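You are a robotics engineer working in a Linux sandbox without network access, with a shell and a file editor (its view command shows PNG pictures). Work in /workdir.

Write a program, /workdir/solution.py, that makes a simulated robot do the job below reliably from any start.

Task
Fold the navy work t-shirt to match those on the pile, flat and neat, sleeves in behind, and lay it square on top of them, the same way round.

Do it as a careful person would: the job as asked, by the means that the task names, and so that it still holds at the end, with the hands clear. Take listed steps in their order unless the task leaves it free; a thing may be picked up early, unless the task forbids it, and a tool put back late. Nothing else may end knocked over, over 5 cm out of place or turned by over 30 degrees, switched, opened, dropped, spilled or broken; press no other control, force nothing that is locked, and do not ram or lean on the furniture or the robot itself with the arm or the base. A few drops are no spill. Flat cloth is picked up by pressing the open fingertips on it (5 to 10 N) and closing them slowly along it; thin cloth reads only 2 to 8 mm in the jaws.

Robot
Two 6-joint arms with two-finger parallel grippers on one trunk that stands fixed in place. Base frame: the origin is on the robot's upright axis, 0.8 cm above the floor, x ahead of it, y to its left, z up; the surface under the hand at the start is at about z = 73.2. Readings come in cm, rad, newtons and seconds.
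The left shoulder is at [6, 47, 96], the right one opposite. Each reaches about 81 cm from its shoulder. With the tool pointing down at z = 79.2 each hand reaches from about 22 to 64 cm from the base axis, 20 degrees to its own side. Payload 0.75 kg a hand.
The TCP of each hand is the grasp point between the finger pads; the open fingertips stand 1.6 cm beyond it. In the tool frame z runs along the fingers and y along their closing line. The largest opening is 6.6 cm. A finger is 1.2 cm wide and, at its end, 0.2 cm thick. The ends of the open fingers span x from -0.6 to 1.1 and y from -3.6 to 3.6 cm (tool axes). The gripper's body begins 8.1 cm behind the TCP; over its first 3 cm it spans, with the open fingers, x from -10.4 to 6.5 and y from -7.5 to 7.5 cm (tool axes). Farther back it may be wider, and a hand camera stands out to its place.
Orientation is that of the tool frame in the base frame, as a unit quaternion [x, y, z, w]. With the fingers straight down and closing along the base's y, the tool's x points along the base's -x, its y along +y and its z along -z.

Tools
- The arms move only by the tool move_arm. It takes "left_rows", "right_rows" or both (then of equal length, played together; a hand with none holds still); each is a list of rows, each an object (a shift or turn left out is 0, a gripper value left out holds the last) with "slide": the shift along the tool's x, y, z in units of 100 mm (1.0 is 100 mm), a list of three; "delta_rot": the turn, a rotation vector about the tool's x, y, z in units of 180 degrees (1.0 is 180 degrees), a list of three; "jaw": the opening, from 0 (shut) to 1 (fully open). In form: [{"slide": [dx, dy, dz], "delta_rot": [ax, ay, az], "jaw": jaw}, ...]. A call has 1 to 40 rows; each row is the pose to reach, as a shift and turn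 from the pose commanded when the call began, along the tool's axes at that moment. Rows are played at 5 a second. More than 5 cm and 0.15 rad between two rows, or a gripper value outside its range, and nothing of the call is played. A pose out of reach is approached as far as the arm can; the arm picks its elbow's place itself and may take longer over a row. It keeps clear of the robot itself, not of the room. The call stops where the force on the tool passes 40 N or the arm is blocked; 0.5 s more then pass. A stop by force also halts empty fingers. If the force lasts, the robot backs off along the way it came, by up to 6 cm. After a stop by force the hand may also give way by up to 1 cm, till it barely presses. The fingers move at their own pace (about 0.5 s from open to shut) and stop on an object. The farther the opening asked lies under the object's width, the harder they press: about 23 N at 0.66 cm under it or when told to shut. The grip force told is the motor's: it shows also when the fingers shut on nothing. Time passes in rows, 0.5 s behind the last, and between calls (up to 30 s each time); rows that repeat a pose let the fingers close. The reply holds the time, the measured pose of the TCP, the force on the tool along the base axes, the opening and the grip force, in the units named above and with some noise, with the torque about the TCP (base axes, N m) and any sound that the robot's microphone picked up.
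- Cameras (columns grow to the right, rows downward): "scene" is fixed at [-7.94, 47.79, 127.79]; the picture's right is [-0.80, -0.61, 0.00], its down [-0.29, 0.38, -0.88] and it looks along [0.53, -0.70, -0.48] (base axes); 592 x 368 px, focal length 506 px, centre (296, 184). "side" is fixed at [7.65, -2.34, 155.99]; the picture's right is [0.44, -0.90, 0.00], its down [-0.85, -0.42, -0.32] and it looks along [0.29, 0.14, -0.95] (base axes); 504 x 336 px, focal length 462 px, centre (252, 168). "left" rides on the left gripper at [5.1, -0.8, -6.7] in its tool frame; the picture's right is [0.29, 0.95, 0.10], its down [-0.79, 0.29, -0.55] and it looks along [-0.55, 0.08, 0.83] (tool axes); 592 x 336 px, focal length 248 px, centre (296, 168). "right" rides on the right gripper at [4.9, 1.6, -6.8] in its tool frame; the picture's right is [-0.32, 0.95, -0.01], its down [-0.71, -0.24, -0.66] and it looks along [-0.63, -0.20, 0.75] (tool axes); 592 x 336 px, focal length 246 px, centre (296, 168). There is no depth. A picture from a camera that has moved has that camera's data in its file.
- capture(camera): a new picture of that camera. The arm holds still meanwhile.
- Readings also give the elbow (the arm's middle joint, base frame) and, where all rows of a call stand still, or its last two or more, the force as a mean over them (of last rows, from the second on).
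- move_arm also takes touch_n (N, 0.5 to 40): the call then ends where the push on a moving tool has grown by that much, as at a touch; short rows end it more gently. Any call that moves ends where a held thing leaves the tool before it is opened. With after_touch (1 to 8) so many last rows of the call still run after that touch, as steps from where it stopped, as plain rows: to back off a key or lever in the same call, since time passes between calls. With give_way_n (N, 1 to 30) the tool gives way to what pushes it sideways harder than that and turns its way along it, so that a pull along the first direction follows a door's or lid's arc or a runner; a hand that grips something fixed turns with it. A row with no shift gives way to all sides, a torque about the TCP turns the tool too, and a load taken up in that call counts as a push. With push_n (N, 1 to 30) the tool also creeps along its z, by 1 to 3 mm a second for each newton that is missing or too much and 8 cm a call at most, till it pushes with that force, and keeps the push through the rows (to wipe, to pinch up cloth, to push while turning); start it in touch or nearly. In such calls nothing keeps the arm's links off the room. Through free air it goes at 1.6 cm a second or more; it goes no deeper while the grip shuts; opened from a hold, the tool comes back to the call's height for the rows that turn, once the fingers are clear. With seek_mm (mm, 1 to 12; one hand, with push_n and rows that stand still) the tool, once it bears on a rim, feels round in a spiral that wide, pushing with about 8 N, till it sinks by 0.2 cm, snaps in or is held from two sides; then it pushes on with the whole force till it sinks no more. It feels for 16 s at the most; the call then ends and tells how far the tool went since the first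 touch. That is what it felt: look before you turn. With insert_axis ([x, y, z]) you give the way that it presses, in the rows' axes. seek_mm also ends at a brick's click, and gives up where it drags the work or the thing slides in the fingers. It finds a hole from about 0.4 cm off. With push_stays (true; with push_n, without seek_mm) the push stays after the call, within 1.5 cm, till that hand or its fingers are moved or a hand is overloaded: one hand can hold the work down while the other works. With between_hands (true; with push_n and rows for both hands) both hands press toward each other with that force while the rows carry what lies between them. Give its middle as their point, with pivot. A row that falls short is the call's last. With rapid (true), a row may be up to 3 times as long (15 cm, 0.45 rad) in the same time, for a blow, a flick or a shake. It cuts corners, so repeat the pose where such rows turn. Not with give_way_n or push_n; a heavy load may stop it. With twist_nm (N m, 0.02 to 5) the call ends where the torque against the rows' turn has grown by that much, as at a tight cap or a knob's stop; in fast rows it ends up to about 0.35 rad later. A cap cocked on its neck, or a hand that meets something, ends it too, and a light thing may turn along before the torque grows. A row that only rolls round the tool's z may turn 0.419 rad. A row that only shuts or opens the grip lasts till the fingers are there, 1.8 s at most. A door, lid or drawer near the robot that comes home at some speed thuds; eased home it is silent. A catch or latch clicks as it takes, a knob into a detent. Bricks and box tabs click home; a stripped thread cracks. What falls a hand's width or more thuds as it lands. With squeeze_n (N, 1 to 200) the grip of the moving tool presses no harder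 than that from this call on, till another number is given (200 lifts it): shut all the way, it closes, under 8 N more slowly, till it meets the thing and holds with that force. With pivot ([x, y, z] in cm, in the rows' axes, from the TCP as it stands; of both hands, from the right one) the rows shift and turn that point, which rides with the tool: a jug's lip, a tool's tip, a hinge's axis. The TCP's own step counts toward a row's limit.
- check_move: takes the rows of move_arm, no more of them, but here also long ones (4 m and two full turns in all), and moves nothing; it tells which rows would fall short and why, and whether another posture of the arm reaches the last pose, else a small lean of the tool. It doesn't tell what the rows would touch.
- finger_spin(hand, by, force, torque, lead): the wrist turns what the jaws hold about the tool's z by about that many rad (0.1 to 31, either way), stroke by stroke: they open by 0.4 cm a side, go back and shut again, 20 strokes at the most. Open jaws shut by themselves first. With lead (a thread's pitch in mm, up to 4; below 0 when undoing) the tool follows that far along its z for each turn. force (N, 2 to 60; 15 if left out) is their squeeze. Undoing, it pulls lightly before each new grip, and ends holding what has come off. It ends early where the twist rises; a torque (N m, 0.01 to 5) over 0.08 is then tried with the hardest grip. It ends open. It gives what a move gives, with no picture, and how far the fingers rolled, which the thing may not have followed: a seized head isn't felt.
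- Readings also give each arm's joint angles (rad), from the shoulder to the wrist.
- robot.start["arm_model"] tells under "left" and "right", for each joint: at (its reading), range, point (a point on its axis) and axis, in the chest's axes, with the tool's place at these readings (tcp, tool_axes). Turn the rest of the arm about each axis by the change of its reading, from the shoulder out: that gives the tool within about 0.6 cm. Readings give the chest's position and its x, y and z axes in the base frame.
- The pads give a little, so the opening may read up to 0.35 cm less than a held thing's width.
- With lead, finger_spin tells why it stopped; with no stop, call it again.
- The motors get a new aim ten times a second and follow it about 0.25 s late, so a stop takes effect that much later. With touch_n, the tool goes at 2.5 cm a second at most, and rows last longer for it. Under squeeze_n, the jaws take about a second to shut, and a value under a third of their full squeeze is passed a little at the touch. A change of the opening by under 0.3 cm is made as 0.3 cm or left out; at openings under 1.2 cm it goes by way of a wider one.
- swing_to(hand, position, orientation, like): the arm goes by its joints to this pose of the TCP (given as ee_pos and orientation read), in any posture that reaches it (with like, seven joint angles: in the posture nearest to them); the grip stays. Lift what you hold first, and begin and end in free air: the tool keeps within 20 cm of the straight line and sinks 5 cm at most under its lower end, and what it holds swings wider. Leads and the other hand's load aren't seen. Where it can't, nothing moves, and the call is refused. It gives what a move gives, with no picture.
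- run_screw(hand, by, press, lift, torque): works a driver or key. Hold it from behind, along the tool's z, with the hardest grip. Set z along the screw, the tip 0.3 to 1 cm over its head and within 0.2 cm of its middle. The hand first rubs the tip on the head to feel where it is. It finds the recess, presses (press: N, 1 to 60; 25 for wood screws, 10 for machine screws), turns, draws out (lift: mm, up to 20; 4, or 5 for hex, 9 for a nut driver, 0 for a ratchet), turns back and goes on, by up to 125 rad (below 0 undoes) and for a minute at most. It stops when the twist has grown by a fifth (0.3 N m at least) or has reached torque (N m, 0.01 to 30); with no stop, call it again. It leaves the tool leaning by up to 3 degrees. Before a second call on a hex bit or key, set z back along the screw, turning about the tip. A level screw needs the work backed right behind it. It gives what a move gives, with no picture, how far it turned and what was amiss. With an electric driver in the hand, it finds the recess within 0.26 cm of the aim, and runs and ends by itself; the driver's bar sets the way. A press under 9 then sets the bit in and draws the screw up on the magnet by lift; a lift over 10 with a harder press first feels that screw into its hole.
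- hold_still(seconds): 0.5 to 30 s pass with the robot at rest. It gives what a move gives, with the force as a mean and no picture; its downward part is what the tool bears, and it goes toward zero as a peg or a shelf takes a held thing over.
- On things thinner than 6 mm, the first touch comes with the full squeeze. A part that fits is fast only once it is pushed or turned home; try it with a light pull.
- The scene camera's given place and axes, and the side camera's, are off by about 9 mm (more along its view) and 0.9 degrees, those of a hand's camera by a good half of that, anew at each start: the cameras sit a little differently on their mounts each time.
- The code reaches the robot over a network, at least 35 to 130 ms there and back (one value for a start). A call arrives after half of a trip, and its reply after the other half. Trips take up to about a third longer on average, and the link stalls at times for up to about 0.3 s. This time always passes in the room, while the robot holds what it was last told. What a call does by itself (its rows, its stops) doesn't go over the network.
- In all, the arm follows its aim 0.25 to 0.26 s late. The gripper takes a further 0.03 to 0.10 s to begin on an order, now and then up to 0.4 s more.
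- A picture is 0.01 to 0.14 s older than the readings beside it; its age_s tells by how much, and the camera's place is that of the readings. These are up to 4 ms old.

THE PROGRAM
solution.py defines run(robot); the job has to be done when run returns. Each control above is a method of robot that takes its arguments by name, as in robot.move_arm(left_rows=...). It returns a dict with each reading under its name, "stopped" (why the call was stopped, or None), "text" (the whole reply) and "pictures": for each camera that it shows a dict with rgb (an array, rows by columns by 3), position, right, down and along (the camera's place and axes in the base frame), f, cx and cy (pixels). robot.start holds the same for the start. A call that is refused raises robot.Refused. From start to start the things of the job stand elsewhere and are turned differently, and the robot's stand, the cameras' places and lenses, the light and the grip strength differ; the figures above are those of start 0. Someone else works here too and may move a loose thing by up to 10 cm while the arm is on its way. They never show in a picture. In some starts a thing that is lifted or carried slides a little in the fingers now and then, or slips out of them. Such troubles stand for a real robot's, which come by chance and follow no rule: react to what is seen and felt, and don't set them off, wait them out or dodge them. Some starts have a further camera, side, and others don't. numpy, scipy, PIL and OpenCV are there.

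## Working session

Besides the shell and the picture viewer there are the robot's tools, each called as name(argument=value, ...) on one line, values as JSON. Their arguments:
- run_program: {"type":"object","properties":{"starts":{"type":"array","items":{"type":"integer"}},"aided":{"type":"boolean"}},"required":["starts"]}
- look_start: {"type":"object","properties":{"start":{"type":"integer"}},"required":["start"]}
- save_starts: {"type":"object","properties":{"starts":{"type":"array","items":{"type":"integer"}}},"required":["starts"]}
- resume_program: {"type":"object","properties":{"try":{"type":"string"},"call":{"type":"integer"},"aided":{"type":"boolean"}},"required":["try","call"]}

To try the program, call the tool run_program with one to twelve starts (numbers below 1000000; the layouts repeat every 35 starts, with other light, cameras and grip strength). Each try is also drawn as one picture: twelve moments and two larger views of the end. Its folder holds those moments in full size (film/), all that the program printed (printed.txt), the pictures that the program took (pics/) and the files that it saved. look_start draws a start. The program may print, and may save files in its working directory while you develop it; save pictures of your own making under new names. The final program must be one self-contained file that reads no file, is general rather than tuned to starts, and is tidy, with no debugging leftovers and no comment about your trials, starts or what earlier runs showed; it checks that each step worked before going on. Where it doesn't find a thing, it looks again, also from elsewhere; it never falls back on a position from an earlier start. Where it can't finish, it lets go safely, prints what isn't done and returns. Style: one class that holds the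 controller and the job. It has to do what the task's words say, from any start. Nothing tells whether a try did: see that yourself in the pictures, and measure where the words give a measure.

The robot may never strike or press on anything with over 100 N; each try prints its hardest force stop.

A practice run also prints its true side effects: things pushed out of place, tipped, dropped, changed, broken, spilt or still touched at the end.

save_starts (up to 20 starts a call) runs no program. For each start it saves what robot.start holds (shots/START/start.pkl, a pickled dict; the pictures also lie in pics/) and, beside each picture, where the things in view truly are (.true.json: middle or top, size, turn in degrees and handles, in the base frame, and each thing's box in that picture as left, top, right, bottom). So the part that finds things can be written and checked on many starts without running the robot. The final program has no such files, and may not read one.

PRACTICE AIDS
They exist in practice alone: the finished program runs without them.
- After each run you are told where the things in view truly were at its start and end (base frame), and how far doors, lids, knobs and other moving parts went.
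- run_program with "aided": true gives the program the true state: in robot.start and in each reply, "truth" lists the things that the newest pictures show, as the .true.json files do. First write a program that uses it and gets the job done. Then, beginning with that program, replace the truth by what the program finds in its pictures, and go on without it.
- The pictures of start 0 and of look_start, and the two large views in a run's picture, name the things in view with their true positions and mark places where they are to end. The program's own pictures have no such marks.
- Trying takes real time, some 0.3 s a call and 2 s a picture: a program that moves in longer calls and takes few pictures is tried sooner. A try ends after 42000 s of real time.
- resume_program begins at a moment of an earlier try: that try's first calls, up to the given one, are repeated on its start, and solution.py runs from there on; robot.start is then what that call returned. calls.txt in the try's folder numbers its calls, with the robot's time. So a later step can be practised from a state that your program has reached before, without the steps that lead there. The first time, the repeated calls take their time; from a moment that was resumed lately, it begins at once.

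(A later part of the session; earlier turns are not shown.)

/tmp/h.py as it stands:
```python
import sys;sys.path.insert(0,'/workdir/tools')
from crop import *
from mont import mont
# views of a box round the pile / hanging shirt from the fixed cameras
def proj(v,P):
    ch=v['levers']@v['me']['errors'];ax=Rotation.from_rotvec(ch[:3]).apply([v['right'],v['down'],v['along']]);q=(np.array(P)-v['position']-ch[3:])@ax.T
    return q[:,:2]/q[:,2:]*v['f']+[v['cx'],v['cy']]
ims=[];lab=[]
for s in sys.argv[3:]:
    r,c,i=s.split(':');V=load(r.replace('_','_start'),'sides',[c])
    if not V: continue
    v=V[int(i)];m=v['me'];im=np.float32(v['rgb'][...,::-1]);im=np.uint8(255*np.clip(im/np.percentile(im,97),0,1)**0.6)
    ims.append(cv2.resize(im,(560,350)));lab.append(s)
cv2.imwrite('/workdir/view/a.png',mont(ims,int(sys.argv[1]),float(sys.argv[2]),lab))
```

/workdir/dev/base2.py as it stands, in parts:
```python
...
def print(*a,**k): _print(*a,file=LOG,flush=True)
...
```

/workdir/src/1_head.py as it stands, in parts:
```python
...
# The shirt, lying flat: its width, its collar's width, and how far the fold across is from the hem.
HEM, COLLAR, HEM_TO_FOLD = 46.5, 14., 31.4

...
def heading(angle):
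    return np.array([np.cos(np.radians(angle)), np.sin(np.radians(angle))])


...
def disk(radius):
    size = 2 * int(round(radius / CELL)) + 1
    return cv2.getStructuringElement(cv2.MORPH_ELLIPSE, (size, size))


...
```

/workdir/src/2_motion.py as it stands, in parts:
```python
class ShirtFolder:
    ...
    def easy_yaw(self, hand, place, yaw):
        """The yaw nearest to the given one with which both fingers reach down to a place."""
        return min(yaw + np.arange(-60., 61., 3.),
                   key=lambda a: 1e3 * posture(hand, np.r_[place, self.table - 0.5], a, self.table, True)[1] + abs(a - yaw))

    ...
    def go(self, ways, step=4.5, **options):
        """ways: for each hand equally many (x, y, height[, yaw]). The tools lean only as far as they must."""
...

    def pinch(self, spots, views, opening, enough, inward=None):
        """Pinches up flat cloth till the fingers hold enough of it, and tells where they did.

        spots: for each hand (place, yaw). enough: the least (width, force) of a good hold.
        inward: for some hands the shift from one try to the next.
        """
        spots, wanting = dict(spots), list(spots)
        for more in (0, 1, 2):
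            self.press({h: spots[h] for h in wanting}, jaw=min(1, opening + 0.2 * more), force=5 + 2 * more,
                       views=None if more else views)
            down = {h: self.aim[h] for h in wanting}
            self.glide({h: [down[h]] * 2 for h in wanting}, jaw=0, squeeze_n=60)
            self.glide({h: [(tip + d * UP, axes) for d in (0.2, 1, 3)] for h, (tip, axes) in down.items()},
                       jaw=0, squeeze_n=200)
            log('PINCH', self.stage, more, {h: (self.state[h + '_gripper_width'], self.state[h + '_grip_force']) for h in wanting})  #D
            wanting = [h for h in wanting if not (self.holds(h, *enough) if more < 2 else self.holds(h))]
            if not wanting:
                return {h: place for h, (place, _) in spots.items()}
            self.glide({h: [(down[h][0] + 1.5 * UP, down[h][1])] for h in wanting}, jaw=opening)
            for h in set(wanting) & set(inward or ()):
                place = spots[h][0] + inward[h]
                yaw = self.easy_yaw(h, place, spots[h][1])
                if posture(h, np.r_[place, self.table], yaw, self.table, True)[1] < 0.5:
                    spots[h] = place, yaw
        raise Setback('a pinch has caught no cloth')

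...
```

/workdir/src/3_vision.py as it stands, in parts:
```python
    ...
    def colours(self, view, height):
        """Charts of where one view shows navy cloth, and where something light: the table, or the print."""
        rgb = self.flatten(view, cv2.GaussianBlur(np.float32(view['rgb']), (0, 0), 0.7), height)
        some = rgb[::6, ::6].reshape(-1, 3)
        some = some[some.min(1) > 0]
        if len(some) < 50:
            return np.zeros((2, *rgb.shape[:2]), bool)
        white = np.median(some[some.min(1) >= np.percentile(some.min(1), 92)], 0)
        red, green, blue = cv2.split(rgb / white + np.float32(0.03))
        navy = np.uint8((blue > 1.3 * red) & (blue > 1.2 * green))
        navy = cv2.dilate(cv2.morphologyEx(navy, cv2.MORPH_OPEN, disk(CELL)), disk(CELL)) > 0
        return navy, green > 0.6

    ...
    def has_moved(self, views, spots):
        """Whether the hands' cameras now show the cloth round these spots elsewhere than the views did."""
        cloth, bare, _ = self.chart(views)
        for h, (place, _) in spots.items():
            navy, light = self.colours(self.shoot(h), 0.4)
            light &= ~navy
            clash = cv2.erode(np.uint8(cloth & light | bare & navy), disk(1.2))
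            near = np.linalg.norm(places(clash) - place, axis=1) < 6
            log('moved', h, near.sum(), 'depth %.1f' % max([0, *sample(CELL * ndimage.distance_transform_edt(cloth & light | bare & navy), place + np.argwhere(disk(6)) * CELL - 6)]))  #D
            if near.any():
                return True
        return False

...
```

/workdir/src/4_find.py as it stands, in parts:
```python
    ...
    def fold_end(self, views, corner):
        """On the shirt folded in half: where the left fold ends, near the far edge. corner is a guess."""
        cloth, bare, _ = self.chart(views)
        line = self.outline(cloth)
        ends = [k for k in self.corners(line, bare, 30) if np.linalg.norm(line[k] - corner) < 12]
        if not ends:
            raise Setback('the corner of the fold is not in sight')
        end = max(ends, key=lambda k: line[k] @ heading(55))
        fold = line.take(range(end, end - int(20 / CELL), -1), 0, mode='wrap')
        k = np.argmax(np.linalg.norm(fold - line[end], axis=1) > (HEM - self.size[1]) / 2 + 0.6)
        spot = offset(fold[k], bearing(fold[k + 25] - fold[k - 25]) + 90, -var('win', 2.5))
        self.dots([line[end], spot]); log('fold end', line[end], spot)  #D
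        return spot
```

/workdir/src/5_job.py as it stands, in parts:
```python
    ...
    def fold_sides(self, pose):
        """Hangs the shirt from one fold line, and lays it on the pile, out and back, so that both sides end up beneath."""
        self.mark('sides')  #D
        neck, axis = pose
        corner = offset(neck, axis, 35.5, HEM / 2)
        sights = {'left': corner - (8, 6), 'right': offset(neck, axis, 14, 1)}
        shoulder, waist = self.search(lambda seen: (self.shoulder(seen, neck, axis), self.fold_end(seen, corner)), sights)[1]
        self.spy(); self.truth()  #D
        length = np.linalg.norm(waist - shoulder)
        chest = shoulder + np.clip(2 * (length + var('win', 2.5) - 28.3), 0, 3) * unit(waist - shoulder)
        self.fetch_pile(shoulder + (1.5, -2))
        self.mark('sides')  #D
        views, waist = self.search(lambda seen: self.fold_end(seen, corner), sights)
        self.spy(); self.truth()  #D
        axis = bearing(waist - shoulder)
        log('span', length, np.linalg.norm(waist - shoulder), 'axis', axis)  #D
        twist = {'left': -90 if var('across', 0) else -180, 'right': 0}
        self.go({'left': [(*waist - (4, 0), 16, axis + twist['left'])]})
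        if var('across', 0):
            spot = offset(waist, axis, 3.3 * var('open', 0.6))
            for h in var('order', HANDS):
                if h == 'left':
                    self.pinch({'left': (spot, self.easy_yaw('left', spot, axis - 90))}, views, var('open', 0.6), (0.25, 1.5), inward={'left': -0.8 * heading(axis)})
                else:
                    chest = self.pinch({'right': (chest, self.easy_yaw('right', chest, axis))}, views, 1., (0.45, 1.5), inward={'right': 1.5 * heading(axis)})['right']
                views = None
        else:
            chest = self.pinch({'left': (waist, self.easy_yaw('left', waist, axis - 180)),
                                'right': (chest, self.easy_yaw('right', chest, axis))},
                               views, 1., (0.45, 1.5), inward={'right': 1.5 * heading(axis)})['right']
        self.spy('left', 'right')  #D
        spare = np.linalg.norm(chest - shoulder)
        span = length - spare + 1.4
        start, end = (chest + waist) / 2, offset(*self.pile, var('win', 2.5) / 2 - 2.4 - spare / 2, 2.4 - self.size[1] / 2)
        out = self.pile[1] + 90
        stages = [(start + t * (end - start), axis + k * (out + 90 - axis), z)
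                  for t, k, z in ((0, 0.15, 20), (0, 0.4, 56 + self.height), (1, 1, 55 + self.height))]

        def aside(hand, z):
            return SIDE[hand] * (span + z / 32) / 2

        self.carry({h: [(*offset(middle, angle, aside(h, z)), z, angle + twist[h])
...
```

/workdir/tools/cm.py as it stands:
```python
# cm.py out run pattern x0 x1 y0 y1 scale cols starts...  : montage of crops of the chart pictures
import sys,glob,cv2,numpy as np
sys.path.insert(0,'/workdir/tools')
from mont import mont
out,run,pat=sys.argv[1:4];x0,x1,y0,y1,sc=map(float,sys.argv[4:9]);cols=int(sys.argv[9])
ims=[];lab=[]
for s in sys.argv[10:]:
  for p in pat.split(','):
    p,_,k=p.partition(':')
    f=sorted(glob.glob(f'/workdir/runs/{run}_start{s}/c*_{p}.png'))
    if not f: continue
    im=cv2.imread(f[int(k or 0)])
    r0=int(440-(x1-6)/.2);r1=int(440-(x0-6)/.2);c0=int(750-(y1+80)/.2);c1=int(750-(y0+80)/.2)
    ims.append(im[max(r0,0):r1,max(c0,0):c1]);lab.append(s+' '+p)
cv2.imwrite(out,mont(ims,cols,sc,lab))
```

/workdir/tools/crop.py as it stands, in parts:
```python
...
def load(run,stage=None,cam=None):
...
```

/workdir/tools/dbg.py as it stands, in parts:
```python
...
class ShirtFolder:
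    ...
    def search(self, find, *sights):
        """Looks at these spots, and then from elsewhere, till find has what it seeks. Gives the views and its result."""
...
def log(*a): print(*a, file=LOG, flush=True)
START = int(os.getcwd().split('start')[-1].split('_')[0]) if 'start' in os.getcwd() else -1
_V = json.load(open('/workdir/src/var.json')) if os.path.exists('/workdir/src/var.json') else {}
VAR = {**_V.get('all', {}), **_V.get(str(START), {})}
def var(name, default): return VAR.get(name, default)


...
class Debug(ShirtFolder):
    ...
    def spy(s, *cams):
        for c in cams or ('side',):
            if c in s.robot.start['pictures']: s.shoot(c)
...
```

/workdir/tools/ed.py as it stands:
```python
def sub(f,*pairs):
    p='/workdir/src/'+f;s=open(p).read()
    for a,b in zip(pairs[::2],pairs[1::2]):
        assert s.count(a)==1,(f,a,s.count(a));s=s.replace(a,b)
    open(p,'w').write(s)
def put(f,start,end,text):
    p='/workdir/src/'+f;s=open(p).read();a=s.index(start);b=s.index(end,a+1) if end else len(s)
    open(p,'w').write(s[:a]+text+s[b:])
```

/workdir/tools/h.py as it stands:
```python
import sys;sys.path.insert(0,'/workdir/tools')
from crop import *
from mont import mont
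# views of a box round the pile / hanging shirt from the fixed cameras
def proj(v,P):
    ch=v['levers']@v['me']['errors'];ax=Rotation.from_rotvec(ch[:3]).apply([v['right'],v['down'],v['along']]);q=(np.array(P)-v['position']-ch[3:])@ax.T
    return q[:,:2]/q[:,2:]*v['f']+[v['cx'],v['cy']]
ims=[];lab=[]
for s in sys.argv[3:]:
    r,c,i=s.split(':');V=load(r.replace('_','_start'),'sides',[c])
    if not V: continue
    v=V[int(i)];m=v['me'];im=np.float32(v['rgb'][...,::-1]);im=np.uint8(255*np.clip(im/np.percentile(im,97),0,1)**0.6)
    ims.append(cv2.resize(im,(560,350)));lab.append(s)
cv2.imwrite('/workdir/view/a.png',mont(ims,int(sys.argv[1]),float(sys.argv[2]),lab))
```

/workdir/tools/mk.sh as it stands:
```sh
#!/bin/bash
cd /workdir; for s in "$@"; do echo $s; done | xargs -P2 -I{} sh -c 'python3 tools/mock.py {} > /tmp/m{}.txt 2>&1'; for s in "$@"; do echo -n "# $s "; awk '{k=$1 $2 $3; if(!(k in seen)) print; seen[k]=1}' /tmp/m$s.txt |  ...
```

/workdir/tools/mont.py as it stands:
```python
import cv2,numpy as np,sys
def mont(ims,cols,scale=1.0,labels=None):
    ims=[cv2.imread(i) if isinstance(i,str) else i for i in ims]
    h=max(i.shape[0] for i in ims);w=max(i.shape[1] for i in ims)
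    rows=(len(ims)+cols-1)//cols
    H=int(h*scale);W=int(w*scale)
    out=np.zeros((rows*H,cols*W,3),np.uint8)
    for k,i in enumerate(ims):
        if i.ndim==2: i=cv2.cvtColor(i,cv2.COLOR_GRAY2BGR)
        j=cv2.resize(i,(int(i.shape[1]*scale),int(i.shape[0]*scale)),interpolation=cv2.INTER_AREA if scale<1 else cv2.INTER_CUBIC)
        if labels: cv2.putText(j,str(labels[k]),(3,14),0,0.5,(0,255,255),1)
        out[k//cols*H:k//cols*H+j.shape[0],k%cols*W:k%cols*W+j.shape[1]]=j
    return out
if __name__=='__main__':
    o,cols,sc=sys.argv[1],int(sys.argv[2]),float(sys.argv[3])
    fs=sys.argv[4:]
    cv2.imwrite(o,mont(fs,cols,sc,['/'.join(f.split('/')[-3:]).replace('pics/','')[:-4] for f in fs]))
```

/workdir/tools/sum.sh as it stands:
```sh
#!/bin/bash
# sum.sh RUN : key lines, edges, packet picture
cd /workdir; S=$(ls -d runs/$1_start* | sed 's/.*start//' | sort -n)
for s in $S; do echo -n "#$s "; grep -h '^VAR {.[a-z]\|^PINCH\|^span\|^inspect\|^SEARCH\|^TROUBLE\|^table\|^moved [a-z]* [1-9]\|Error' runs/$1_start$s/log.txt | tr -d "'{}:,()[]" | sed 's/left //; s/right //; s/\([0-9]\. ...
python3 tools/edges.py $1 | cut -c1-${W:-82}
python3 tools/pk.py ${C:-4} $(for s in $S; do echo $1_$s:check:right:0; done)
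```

View /workdir/view/a.png

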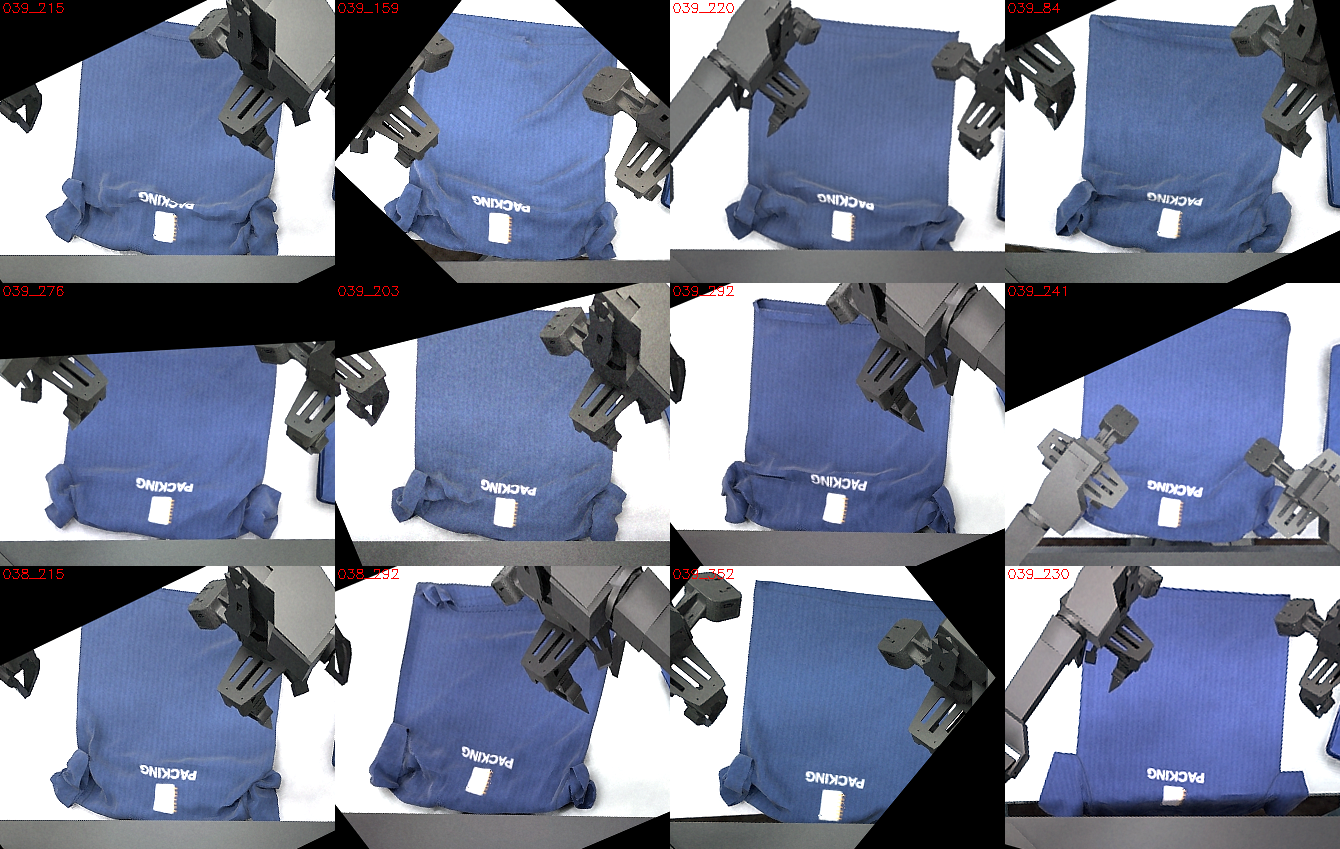

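```bash
cd /workdir && sed -i "s/r,c,i=s.split(':');V=load(r.replace('_','_start'),'sides',\[c\])/r,st,c,i=s.split(':');V=load(r.replace('_','_start'),st,[c])/" tools/h.py; python3 tools/h.py 3 0.8 $(for s in 215 159 220 292 241 352; do echo 039_$s:half:scene:0; done); sed -n '/=== half/,/=== sides/p' runs/039_start215/log.txt | tail -9 | cut -c7-190
```

```text
t=79.5 #74] | l [43.2 26.4 -0.2] e=[-1. 0.1 -0.3] ln=0 F=[-3 1 2] w=4.58/0 | r [ 38.3 -15.3 0.3] e=[-0.2 0.2 0.1] ln=0 F=[-1 -1 10] w=4.58/0
t=80.3 #75] | l [43.5 26.4 -0.3] e=[-0.7 0.1 0. ] ln=0 F=[-5 2 8] w=4.58/0
t=86.0 #76] | l [43.9 26.3 -0.3] e=[-0.3 0. 0. ] ln=0 F=[-1 1 6] w=0.61/4 | r [ 38.3 -15.3 0.3] e=[-0.2 0.2 0.1] ln=0 F=[-1 0 10] w=0.71/4
t=87.7 #77] | l [43.5 26.5 1.3] e=[-0.7 0.2 -1.4] ln=0 F=[ 4 -2 -2] w=0.4/33 | r [ 37.9 -15.8 1.6] e=[-0.6 -0.3 -1.6] ln=0 F=[ 3 3 -3] w=0.38/33
half 0 {'left': (0.4, 33.3), 'right': (0.38, 33.2)}
t=91.3 #78] | l [21.7 15.5 41.5] e=[ 0. -0.2 -0.5] ln=0 F=[-1 3 -4] w=0.4/32 | r [ 32.9 -28.1 40.6] e=[ 0.3 0. -1.4] ln=0 F=[ 0 1 -4] w=0.38/32
t=96.1 #80] | l [59.9 24.2 0.6] e=[-0.9 -0. -1.1] ln=2 F=[-7 3 2] w=0.4/33 | r [ 71. -17.3 1.1] e=[-0.1 -0.1 -0.6] ln=40 F=[-2 -1 4] w=0.36/32
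t=98.9 #81] | l [60.6 24.7 7.1] e=[-0.7 -0. -2.6] ln=4 F=[ 9 -4 -1] w=3.0/0 | r [ 70.6 -17.7 6.5] e=[-1. 0.1 -3.2] ln=38 F=[ 8 4 -2] w=2.96/0
des t=98.9 real=757 #81
```

View /workdir/view/a.png

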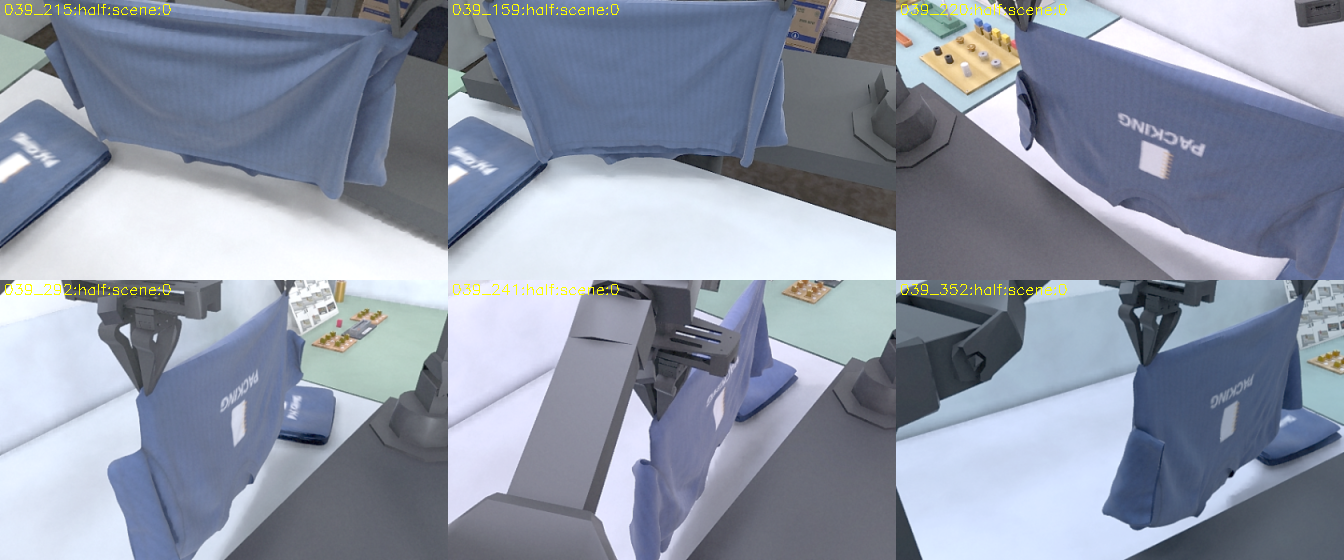

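```bash
cd /workdir && python3 - <<'E'
import sys,json;sys.path.insert(0,'tools')
from ed import *
sub('3_vision.py',"""        white = np.median(some[some.min(1) >= np.percentile(some.min(1), 92)], 0)""","""        white = np.median(some[some.min(1) >= max(np.percentile(some.min(1), (92, 99.3)) * (1, 0.75))], 0)""",
"""            light &= ~navy
            clash = cv2.erode(np.uint8(cloth & light | bare & navy), disk(1.2))""","""            clash = cv2.erode(np.uint8(cloth & light & ~navy | bare & navy), disk(1.2))""")
put('5_job.py',"        twist = {'left': -90","        self.spy('left', 'right')","""        twist = {'left': -90, 'right': 0}
        self.go({'left': [(*waist - (4, 0), 16, axis + twist['left'])]})
        chest = self.pinch({'right': (chest, self.easy_yaw('right', chest, axis))},
                           views, 1., (0.45, 1.5), 1.5 * heading(axis))['right']
        self.pinch({'left': (waist, self.easy_yaw('left', waist, axis + twist['left']))},
                   None, var('open', 0.6), (0.12, 1.5), -0.8 * heading(axis))
""")
sub('5_job.py',"        self.spy('left', 'right')  #D\n","","length + var('win', 2.5) - 28.3","length - 27.5","span = length - spare + 1.4","span = length - spare + var('taut', 1.4)",
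"var('win', 2.5) / 2 - 2.4 - spare / 2, 2.4 - ","-2 - spare / 2, 2.7 - ")
sub('4_find.py',"-var('win', 2.5)","-0.8")
sub('1_head.py',"14., 31.4","14., 31.2")
sub('2_motion.py',"inward=None):","inward=(0, 0)):","inward: for some hands the shift from one try to the next.","inward: the shift from one try to the next.",
"""            for h in set(wanting) & set(inward or ()):
                place = spots[h][0] + inward[h]""","""            for h in wanting:
                place = spots[h][0] + inward""")
S=[215,292,94,159,276,220,203,84,256,352,230,241]
json.dump({str(k):{'taut':(1.4,2.4)[i//2%2],'hopen':(.55,.7)[i%2]} for i,k in enumerate(S)},open('src/var.json','w'))
E
tools/build.sh; tools/mk.sh 5 | tail -1
```

```text
done t= 184.7
```

run_program(starts=[215,292,94,159,276,220,203,84,256,352,230,241], aided=true)

```text
start 215: the program ran to its end; ended at 215 s after 152 calls; force stops 0; side effects: none; picture: runs/040_start215/film.png
truly, at the start (base frame, cm): navy work t-shirt middle [38.4, 1.9, 74.8], its own corners (two of the hem, then the upper outer ends) [[22.6, -9.8, 73.2], [26.7, 19.6, 73.5], [50.0, 23.3, 73.5], [36.9, -17.1, 75.5]], the middle of its top edge [52.1, 2.8, 73.9], 31% lying open; folded work t-shirt middle [47.2, -46.2, 76.0], turned -97.0 degrees; folded work t-shirt middle [47.5, -47.0, 73.9], turned -99.0 degrees
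truly, at the end (base frame, cm): navy work t-shirt middle [45.5, -47.2, 78.8], its own corners (two of the hem, then the upper outer ends) [[48.8, -54.6, 77.1], [56.7, -54.2, 77.3], [53.1, -47.6, 79.4], [49.5, -46.7, 77.0]], the middle of its top edge [64.0, -51.6, 78.4], 28% lying open; folded work t-shirt middle [46.2, -47.9, 76.0], turned -98.0 degrees; folded work t-shirt middle [47.3, -49.0, 73.9], turned -98.0 degrees

start 292: the program ran to its end; ended at 245 s after 162 calls; force stops 0; side effects: none; picture: runs/040_start292/film.png
truly, at the start (base frame, cm): navy work t-shirt middle [41.7, 0.4, 75.0], its own corners (two of the hem, then the upper outer ends) [[32.4, -17.0, 73.4], [23.7, 11.4, 73.7], [43.1, 24.6, 73.7], [48.4, -17.5, 75.7]], the middle of its top edge [53.7, 6.9, 74.1], 32% lying open; folded work t-shirt middle [46.7, -46.5, 76.2], turned -65.0 degrees; folded work t-shirt middle [47.2, -47.5, 74.1], turned -68.0 degrees
truly, at the end (base frame, cm): navy work t-shirt middle [45.9, -48.7, 78.4], its own corners (two of the hem, then the upper outer ends) [[54.4, -40.7, 77.4], [64.4, -49.3, 77.9], [53.7, -46.7, 77.5], [52.0, -49.9, 77.4]], the middle of its top edge [61.5, -40.6, 77.3], 29% lying open; folded work t-shirt middle [47.8, -47.2, 76.2], turned -69.0 degrees; folded work t-shirt middle [48.1, -48.0, 74.1], turned -71.0 degrees; punch comb middle [45.0, 63.7, 76.8], turned -86.0 degrees

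start 94: the program ran to its end; ended at 234 s after 155 calls; force stops 0; side effects: none; picture: runs/040_start94/film.png
truly, at the start (base frame, cm): navy work t-shirt middle [49.0, 5.7, 74.9], its own corners (two of the hem, then the upper outer ends) [[32.1, -4.3, 73.4], [39.3, 24.5, 73.6], [62.8, 25.7, 73.6], [45.5, -13.0, 75.6]], the middle of its top edge [62.7, 5.1, 74.0], 32% lying open
truly, at the end (base frame, cm): navy work t-shirt middle [45.5, -47.4, 78.6], its own corners (two of the hem, then the upper outer ends) [[55.1, -47.7, 78.4], [57.4, -56.3, 77.6], [54.4, -49.7, 77.6], [51.5, -47.8, 77.2]], the middle of its top edge [65.0, -50.8, 77.2], 31% lying open; folded work t-shirt middle [46.1, -48.4, 76.1], turned -100.0 degrees; folded work t-shirt middle [47.1, -49.5, 74.1], turned -102.0 degrees

start 159: the program ran to its end; ended at 232 s after 151 calls; force stops 0; side effects: none; picture: runs/040_start159/film.png
truly, at the start (base frame, cm): navy work t-shirt middle [46.3, 1.0, 74.8], its own corners (two of the hem, then the upper outer ends) [[29.9, -9.8, 73.3], [35.6, 19.3, 73.5], [59.0, 21.7, 73.5], [43.7, -17.9, 75.5]], the middle of its top edge [60.0, 1.2, 73.9], 32% lying open; folded work t-shirt middle [43.7, -46.5, 76.0], turned -104.0 degrees; folded work t-shirt middle [43.9, -47.7, 74.0], turned -107.0 degrees
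truly, at the end (base frame, cm): navy work t-shirt middle [41.2, -48.1, 78.3], its own corners (two of the hem, then the upper outer ends) [[52.2, -48.2, 77.6], [52.4, -57.6, 77.2], [47.3, -48.4, 77.6], [46.5, -52.6, 77.1]], the middle of its top edge [59.2, -52.0, 77.2], 31% lying open; folded work t-shirt middle [41.6, -48.4, 76.0], turned -104.0 degrees; folded work t-shirt middle [42.6, -49.8, 74.0], turned -106.0 degrees

start 276: the program ran to its end; ended at 231 s after 166 calls; force stops 0; side effects: none; picture: runs/040_start276/film.png
truly, at the start (base frame, cm): navy work t-shirt middle [35.6, 12.7, 74.8], its own corners (two of the hem, then the upper outer ends) [[25.5, -4.2, 73.3], [18.1, 24.6, 73.6], [38.2, 36.8, 73.6], [41.4, -5.5, 75.6]], the middle of its top edge [47.9, 18.7, 74.0], 32% lying open; folded work t-shirt middle [43.7, -32.9, 76.1], turned -92.0 degrees; folded work t-shirt middle [44.3, -34.0, 74.0], turned -95.0 degrees
truly, at the end (base frame, cm): navy work t-shirt middle [42.4, -34.9, 78.3], its own corners (two of the hem, then the upper outer ends) [[52.5, -37.0, 77.2], [58.5, -46.4, 77.2], [50.0, -35.2, 78.7], [46.6, -40.1, 77.1]], the middle of its top edge [59.8, -34.6, 77.4], 29% lying open; folded work t-shirt middle [44.5, -35.2, 76.1], turned -94.0 degrees; folded work t-shirt middle [44.9, -36.7, 74.0], turned -97.0 degrees

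start 220: the program ran to its end; ended at 225 s after 157 calls; force stops 0; side effects: none; picture: runs/040_start220/film.png
truly, at the start (base frame, cm): navy work t-shirt middle [38.0, 1.0, 75.2], its own corners (two of the hem, then the upper outer ends) [[20.6, -8.1, 73.6], [29.1, 20.3, 73.9], [52.7, 20.4, 73.9], [33.6, -17.5, 75.9]], the middle of its top edge [51.6, -0.2, 74.3], 31% lying open; folded work t-shirt middle [43.2, -44.3, 76.4], turned -94.0 degrees; folded work t-shirt middle [43.7, -45.5, 74.4], turned -96.0 degrees
truly, at the end (base frame, cm): navy work t-shirt middle [40.0, -43.5, 79.0], its own corners (two of the hem, then the upper outer ends) [[47.9, -47.5, 78.0], [51.6, -47.6, 78.1], [48.0, -42.4, 79.3], [50.2, -46.9, 77.5]], the middle of its top edge [59.4, -44.1, 77.6], 28% lying open; folded work t-shirt middle [42.3, -43.1, 76.4], turned -93.0 degrees; folded work t-shirt middle [42.7, -44.0, 74.4], turned -95.0 degrees; punch comb middle [47.7, 62.3, 77.0], turned -91.0 degrees

start 203: the program ran to its end; ended at 229 s after 153 calls; force stops 0; side effects: none; picture: runs/040_start203/film.png
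truly, at the start (base frame, cm): navy work t-shirt middle [36.9, -2.1, 76.6], its own corners (two of the hem, then the upper outer ends) [[23.7, -16.6, 75.0], [21.9, 13.0, 75.3], [44.1, 21.1, 75.3], [39.1, -21.0, 77.3]], the middle of its top edge [50.1, 1.5, 75.7], 31% lying open; folded work t-shirt middle [43.0, -41.8, 77.8], turned -70.0 degrees; folded work t-shirt middle [43.4, -42.9, 75.7], turned -73.0 degrees
truly, at the end (base frame, cm): navy work t-shirt middle [42.3, -44.3, 80.0], its own corners (two of the hem, then the upper outer ends) [[52.1, -36.7, 79.2], [60.2, -45.9, 78.9], [50.5, -45.9, 79.3], [47.4, -44.1, 78.9]], the middle of its top edge [58.5, -38.5, 78.9], 29% lying open; folded work t-shirt middle [45.1, -43.0, 77.8], turned -72.0 degrees; folded work t-shirt middle [45.3, -44.0, 75.7], turned -74.0 degrees

start 84: the program ran to its end; ended at 238 s after 161 calls; force stops 0; side effects: none; picture: runs/040_start84/film.png
truly, at the start (base frame, cm): navy work t-shirt middle [43.5, 10.1, 74.9], its own corners (two of the hem, then the upper outer ends) [[25.8, 1.6, 73.3], [35.4, 29.7, 73.6], [58.9, 28.9, 73.6], [38.5, -8.3, 75.6]], the middle of its top edge [57.1, 8.4, 74.0], 32% lying open
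truly, at the end (base frame, cm): navy work t-shirt middle [49.8, -35.9, 78.4], its own corners (two of the hem, then the upper outer ends) [[62.2, -30.4, 77.2], [65.2, -43.2, 77.2], [56.4, -37.2, 77.4], [56.0, -36.9, 77.2]], the middle of its top edge [67.2, -34.5, 77.3], 29% lying open; folded work t-shirt middle [51.0, -36.2, 76.1], turned -87.0 degrees; folded work t-shirt middle [52.1, -36.2, 74.1], turned -91.0 degrees

start 256: the program ran to its end; ended at 224 s after 156 calls; force stops 0; side effects: none; picture: runs/040_start256/film.png
truly, at the start (base frame, cm): navy work t-shirt middle [52.1, 7.8, 76.4], its own corners (two of the hem, then the upper outer ends) [[40.1, -7.8, 74.8], [36.1, 21.6, 75.1], [57.6, 31.4, 75.1], [55.8, -10.9, 77.1]], the middle of its top edge [65.1, 12.3, 75.5], 32% lying open
truly, at the end (base frame, cm): navy work t-shirt middle [60.2, -38.7, 79.7], its own corners (two of the hem, then the upper outer ends) [[67.2, -37.7, 79.0], [76.2, -49.8, 78.8], [69.9, -39.7, 79.1], [63.0, -42.8, 78.7]], the middle of its top edge [79.3, -39.0, 78.9], 31% lying open; folded work t-shirt middle [63.0, -39.4, 77.6], turned -96.0 degrees; folded work t-shirt middle [63.5, -40.9, 75.6], turned -99.0 degrees

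start 352: the program ran to its end; ended at 242 s after 164 calls; force stops 0; side effects: none; picture: runs/040_start352/film.png
truly, at the start (base frame, cm): navy work t-shirt middle [41.8, 16.7, 75.2], its own corners (two of the hem, then the upper outer ends) [[26.9, 3.9, 73.6], [29.0, 33.5, 73.9], [51.9, 38.8, 73.9], [41.6, -2.4, 75.9]], the middle of its top edge [55.4, 18.5, 74.3], 32% lying open; folded work t-shirt middle [54.0, -35.8, 76.4], turned -88.0 degrees; folded work t-shirt middle [54.6, -36.8, 74.4], turned -91.0 degrees
truly, at the end (base frame, cm): navy work t-shirt middle [51.4, -35.6, 78.8], its own corners (two of the hem, then the upper outer ends) [[60.7, -36.3, 77.9], [63.9, -44.4, 78.3], [59.5, -34.8, 78.9], [60.1, -38.9, 77.5]], the middle of its top edge [70.0, -35.5, 77.5], 29% lying open; folded work t-shirt middle [53.9, -35.3, 76.4], turned -93.0 degrees; folded work t-shirt middle [54.2, -36.7, 74.4], turned -95.0 degrees
The shirt is not neatly folded on the pile: it does not lie square on the pile.

start 230: the program ran to its end; ended at 245 s after 162 calls; force stops 0; side effects: none; picture: runs/040_start230/film.png
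truly, at the start (base frame, cm): navy work t-shirt middle [48.2, 4.4, 76.2], its own corners (two of the hem, then the upper outer ends) [[35.4, -10.5, 74.7], [32.9, 19.0, 74.9], [54.8, 27.7, 74.9], [50.9, -14.5, 76.9]], the middle of its top edge [61.3, 8.2, 75.3], 32% lying open; folded work t-shirt middle [55.5, -36.8, 77.4], turned -105.0 degrees; folded work t-shirt middle [55.5, -36.9, 75.4], turned -108.0 degrees
truly, at the end (base frame, cm): navy work t-shirt middle [54.2, -36.4, 80.0], its own corners (two of the hem, then the upper outer ends) [[58.5, -43.6, 79.0], [65.2, -47.2, 78.6], [59.8, -36.8, 79.9], [58.4, -38.8, 78.5]], the middle of its top edge [73.0, -40.3, 77.9], 31% lying open; folded work t-shirt middle [53.4, -37.7, 77.4], turned -98.0 degrees; folded work t-shirt middle [54.1, -38.7, 75.4], turned -101.0 degrees

start 241: the program ran to its end; ended at 216 s after 144 calls; force stops 0; side effects: none; picture: runs/040_start241/film.png
truly, at the start (base frame, cm): navy work t-shirt middle [40.6, 7.6, 75.3], its own corners (two of the hem, then the upper outer ends) [[30.4, -9.2, 73.8], [23.1, 19.5, 74.1], [43.2, 31.8, 74.1], [46.4, -10.5, 76.1]], the middle of its top edge [52.9, 13.6, 74.5], 32% lying open; folded work t-shirt middle [48.7, -38.0, 76.6], turned -92.0 degrees; folded work t-shirt middle [49.2, -39.1, 74.5], turned -95.0 degrees
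truly, at the end (base frame, cm): navy work t-shirt middle [47.5, -40.6, 78.7], its own corners (two of the hem, then the upper outer ends) [[60.5, -38.1, 77.7], [63.2, -51.1, 77.7], [54.1, -40.2, 78.4], [53.4, -44.3, 77.6]], the middle of its top edge [65.3, -39.8, 77.7], 30% lying open; folded work t-shirt middle [48.8, -40.2, 76.6], turned -92.0 degrees; folded work t-shirt middle [49.9, -41.3, 74.5], turned -93.0 degrees
```

```bash
cd /workdir && cp -r src old/src_040; tools/sum.sh 040 | sed 's/VAR taut//; s/hopen //; s/edge [^;]*;//; s/ axis [^;]*//'
```

```text
#84  2.4 0.7;spr 0 0.2/24 0.28/23;hal 0 0.36/24 0.36/8;len 26.90;sid 0 0.62/19;sid 0 0.39/23;bey 1.6;
#94  2.4 0.55;spr 0 0.2/19 0.28/6;spr 1 0.22/18;hal 0 0.25/20 0.28/17;len 29.70;sid 0 0.64/11;sid 0 0.22/20;bey 3.2;
#159  2.4 0.7;spr 0 0.23/33 0.21/32;hal 0 0.34/32 0.42/6;len 28.28;sid 0 0.59/24;sid 0 0.34/33;bey 2.6;
#203  2.4 0.55;spr 0 0.2/33 0.17/33;hal 0 0.24/22 0.31/32;len 25.52;sid 0 0.71/7;sid 0 0.65/17;bey 2.4;
#215  1.4 0.55;spr 0 0.19/33 0.19/32;hal 0 0.21/33 0.27/33;len 27.62;sid 0 0.48/32;sid 0 0.21/33;bey 2.7;
#220  1.4 0.7;spr 0 0.19/23 0.19/24;hal 0 0.37/24 0.33/23;len 28.56;sid 0 0.49/24;sid 0 0.36/24;bey 2.4;
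#230  2.4 0.55;spr 0 0.17/30 0.17/30;hal 0 0.26/8 0.33/30;len 27.47;sid 0 0.73/4;sid 0 0.23/30;bey 3.1;
#241  2.4 0.7;spr 0 0.18/32 0.22/32;hal 0 0.38/10 0.34/30;len 26.63;sid 0 0.58/24;sid 0 0.32/33;bey 2.1;
#256  1.4 0.55;spr 0 0.23/22 0.2/22;hal 0 0.39/22 0.27/18;len 27.93;sid 0 0.82/7;sid 0 0.39/22;bey 3.2;
#276  1.4 0.55;spr 0 0.27/33 0.2/32;hal 0 0.38/11 0.36/33;len 26.27;sid 0 0.46/31;sid 0 0.32/33;bey 2.1;
#292  1.4 0.7;spr 0 0.23/33 0.15/33;hal 0 0.34/26 0.34/33;len 25.96;sid 0 0.61/17;sid 0 0.34/32;bey 2.5;
#352  1.4 0.7;spr 0 0.2/23 0.2/22;hal 0 0.36/16 0.49/2;len 28.29;sid 0 0.63/11;sid 0 0.36/22;bey 3.6;TROUBLE it does not lie square on the pile;
      left(col mid fold)  right(col mid fold) bottom(l r) tips(l r) print x y a | 
  84  14.7  14.8  13.9 -14.8 -14.5 -14.2 -18.3 -17.3  16.7  17.0  -0.1   1.1   0.1
  94  15.2  16.1  15.1 -14.6 -14.3 -14.3 -19.1 -18.5  18.8  18.6   0.5   0.8   1.2
 159  15.4  16.6  16.0 -14.2   nan   nan -17.0 -17.4  18.4  18.8   1.0   2.4  -0.7
 203  13.5  15.0  15.4 -15.0 -14.8 -15.2 -19.7 -18.4  15.8  15.3  -1.7   1.7  -0.8
 215  13.8  15.3  13.9 -14.6 -14.6 -14.7 -17.7 -17.8  19.1  17.7  -0.5   0.7  -2.6
 220  13.3  13.6  12.6 -14.6 -14.4 -14.2 -19.2 -18.8  18.9  18.3   1.6   1.6  -4.7
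 230  16.2  17.8  15.4 -13.8 -13.8   nan -17.1 -17.8  20.7  19.4   1.7   2.2 -10.4
 241  14.6  14.7  13.9 -15.4 -15.2 -14.7 -18.4 -17.5  16.4  17.0  -1.0   0.5   2.6
 256  13.7  14.9  15.6 -14.3 -14.5   nan -21.2 -18.6  16.2  16.1  -1.7   2.4   5.2
 276  14.2  15.3  14.8 -14.8 -14.6 -14.2 -19.6 -17.3  16.3  16.5  -0.6   2.6   2.0
 292  13.9  14.3  14.2 -15.5 -15.4 -15.5 -18.9 -17.4  16.9  17.2  -0.2   0.5   0.7
 352  14.8  14.4  13.5 -14.7 -14.5   nan -20.9   nan  18.0  18.5   0.8   1.6   1.7
mean  14.4  14.9  14.5 -14.6 -14.5 -14.5 -19.0 -17.8  17.4  17.4  -0.2   1.6   0.4
 std   0.8   1.1   1.0   0.5   0.4   0.5   1.3   0.6   1.4   1.2   1.1   0.7   3.8
```

View /workdir/view/a.png

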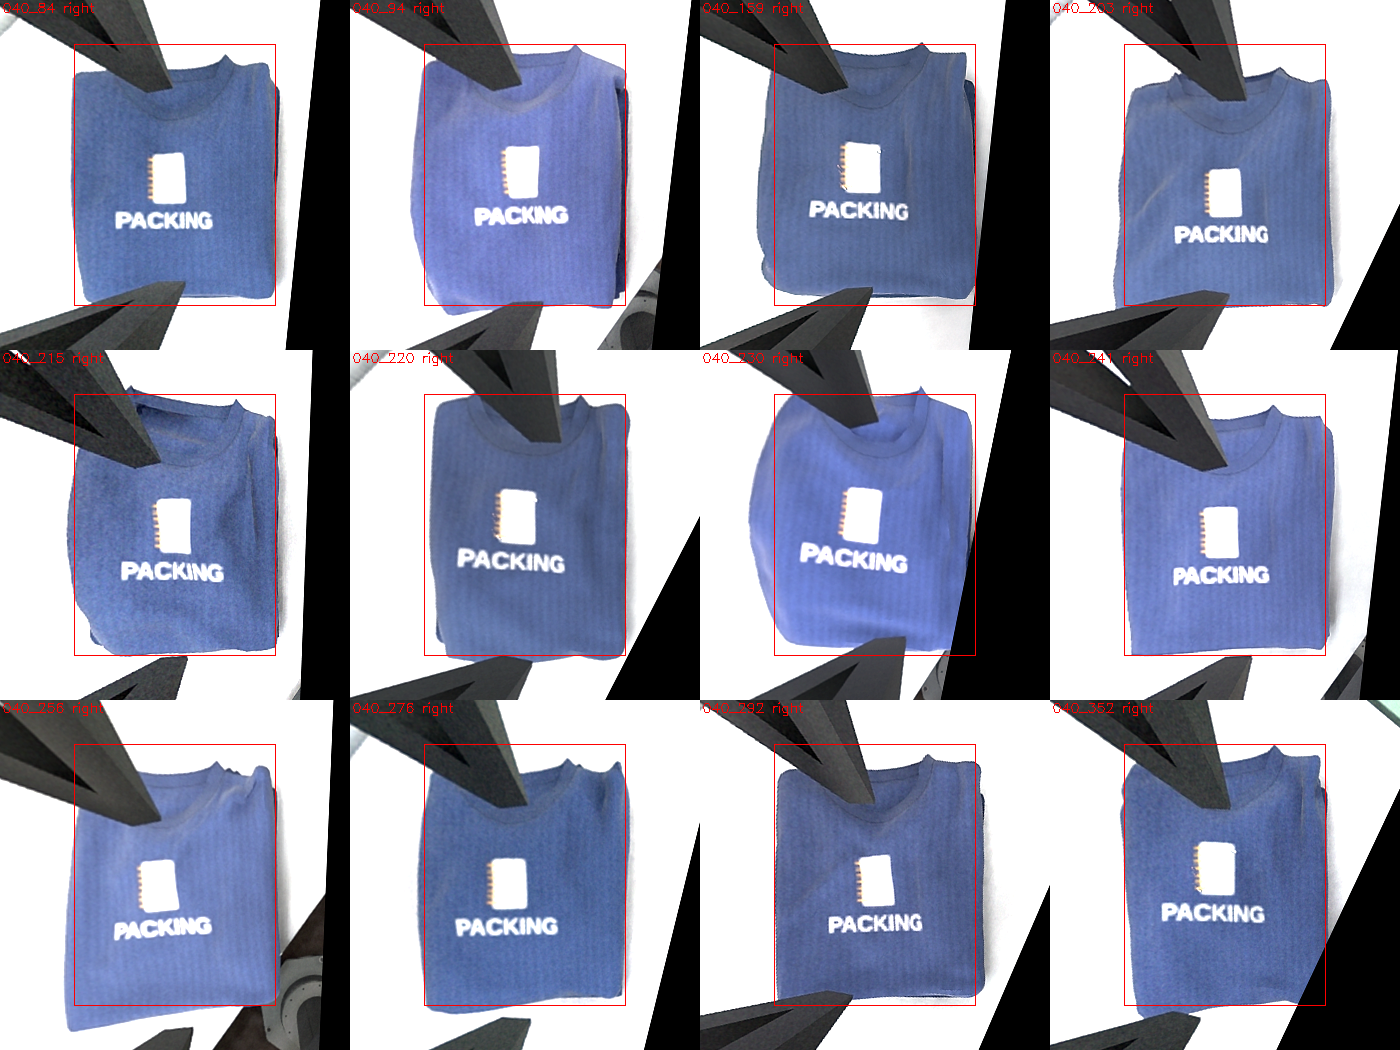

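```bash
cd /workdir && cat > tools/tru.py <<'E'
# tru.py RUN: the packet's true corners and neck in the top pile shirt's frame
import sys,re,glob,json,numpy as np
np.set_printoptions(precision=1,suppress=True,linewidth=200)
R=[]
for r in sys.argv[1:]:
  for f in sorted(glob.glob(f'/workdir/runs/{r}_start*/log.txt'),key=lambda f:int(f.split('start')[1][:-8])):
    t=open(f).read()
    if '=== check' not in t: continue
    L=[l for l in t.split('\n') if l.startswith('truth c')]
    if not L: continue
    l=L[-1];g=lambda k:np.array(json.loads(re.search(' '+k+r'=(\S+)',l)[1]))
    m=re.search(r'pile (\[.*\]) (\S+) low (\S+) (\S+) \S+ (\S+)',l);p=np.array(json.loads(m[1]));a=np.radians(float(m[2]));M=np.array([[np.cos(a),-np.sin(a)],[np.sin(a),np.cos(a)]])
    loc=lambda q:(q[...,:2]-p[:2])@M
    c=loc(g('corners'));c=c[np.argsort(np.arctan2(c[:,1],c[:,0])%(2*np.pi))]
    row=np.r_[c.ravel(),loc(g('neck')),loc(g('centre')),g('top_z')-p[2],loc(g('own_corners')[:2]).ravel()];R.append(row)
    print('%4s'%f.split('start')[1][:-8],' '.join('%5.1f'%x for x in row))
print('      topL        botL        botR        topR        neck        centre      top   hemR        hemL')
for n,x in(('med',np.median(R,0)),('std',np.std(R,0))):print('%4s'%n,' '.join('%5.1f'%v for v in x))
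E
python3 tools/tru.py 040; python3 - <<'E'
import json,glob
d=json.load(open(sorted(glob.glob('/workdir/shots/215/pics/*.true.json'))[0]))
for f in sorted(glob.glob('/workdir/shots/215/pics/*.true.json')):
    d=json.load(open(f))
    for t in (d if isinstance(d,list) else d.get('things',[])):
        if 'folded' in t['name']: print(t);raise SystemExit
E
```

```text
  84  14.2  15.4 -18.2  11.8 -16.8 -13.7  13.9 -13.9  16.3   0.8  -1.2   0.4   5.2  11.5   5.2  13.8  -7.7
  94  15.8  14.5 -19.6  11.2 -18.1 -12.4  15.0 -14.4  19.0   0.9  -0.8   0.9   6.3   8.7   2.3  12.5  -5.8
 159  17.1  14.1 -16.0  13.4 -17.2 -13.4  15.3 -13.8  17.9   0.8  -0.5   0.2   5.7  10.2   2.8  12.7  -6.3
 203  12.5  13.6 -19.1  14.7 -17.7 -15.0  13.7 -14.3  14.1   0.1  -3.1  -0.4   5.3   8.6   3.8  13.5  -7.4
 215  17.6   9.8 -17.8   9.1 -16.5 -14.2  14.4 -14.1  18.1  -1.2  -0.8   0.6   7.1   3.5  -6.3  11.3  -4.8
 220  16.5  12.9 -18.6   9.3 -18.7 -13.2  14.2 -15.4  17.1  -0.1  -2.3  -0.5   6.8   5.8  -4.1   9.5  -4.0
 230  19.0  12.5 -16.5  12.1 -16.4 -12.7  14.0 -14.2  19.8   0.2   0.6   1.4   6.8   5.9  -5.1  13.0  -7.8
 241  13.9  13.7 -17.9  12.7 -16.9 -13.8  15.6 -14.3  16.5   1.0  -1.3  -0.4   5.3  11.6   2.5  14.8 -10.4
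 256  15.6  13.1 -21.0  13.0 -16.6 -14.6  15.6 -13.9  16.2   2.1  -2.9   0.4   5.4   4.0   2.1  14.2  -9.0
 276  14.6  13.9 -18.7  12.8 -17.3 -12.7  16.0 -13.6  15.2   1.7  -2.1   0.2   5.1   8.1  -1.2  14.7 -10.2
 292  12.9  14.4 -19.8  12.0 -16.7 -14.9  15.1 -13.8  15.2   1.3  -2.3  -0.7   5.9   8.5   3.7  14.7  -7.9
 352  15.3  12.8 -19.8  10.8 -16.8 -16.0  14.1 -14.7  16.1   0.6  -2.5  -0.4   5.1   6.8  -0.6  10.5  -8.6
      topL        botL        botR        topR        neck        centre      top   hemR        hemL
 med  15.4  13.6 -18.7  12.1 -16.9 -13.8  14.7 -14.2  16.4   0.8  -1.7   0.2   5.6   8.3   2.2  13.2  -7.7
 std   1.8   1.3   1.4   1.6   0.7   1.0   0.7   0.5   1.6   0.8   1.1   0.6   0.7   2.5   3.7   1.7   1.9
{'name': 'folded work t-shirt', 'centre': [47.2, -46.2, 76.0], 'size': [28.6, 37.2, 2.0], 'yaw': -97.0, 'tilt': 0, 'foot_top_z': [75.0, 76.9]}
```

```bash
cd /workdir && python3 tools/cm.py view/a.png 040 half:0 14 80 -26 40 1.05 4 203 292 276 241 84 230 215 256 352 159 220 94
```

```text
(no output)
```

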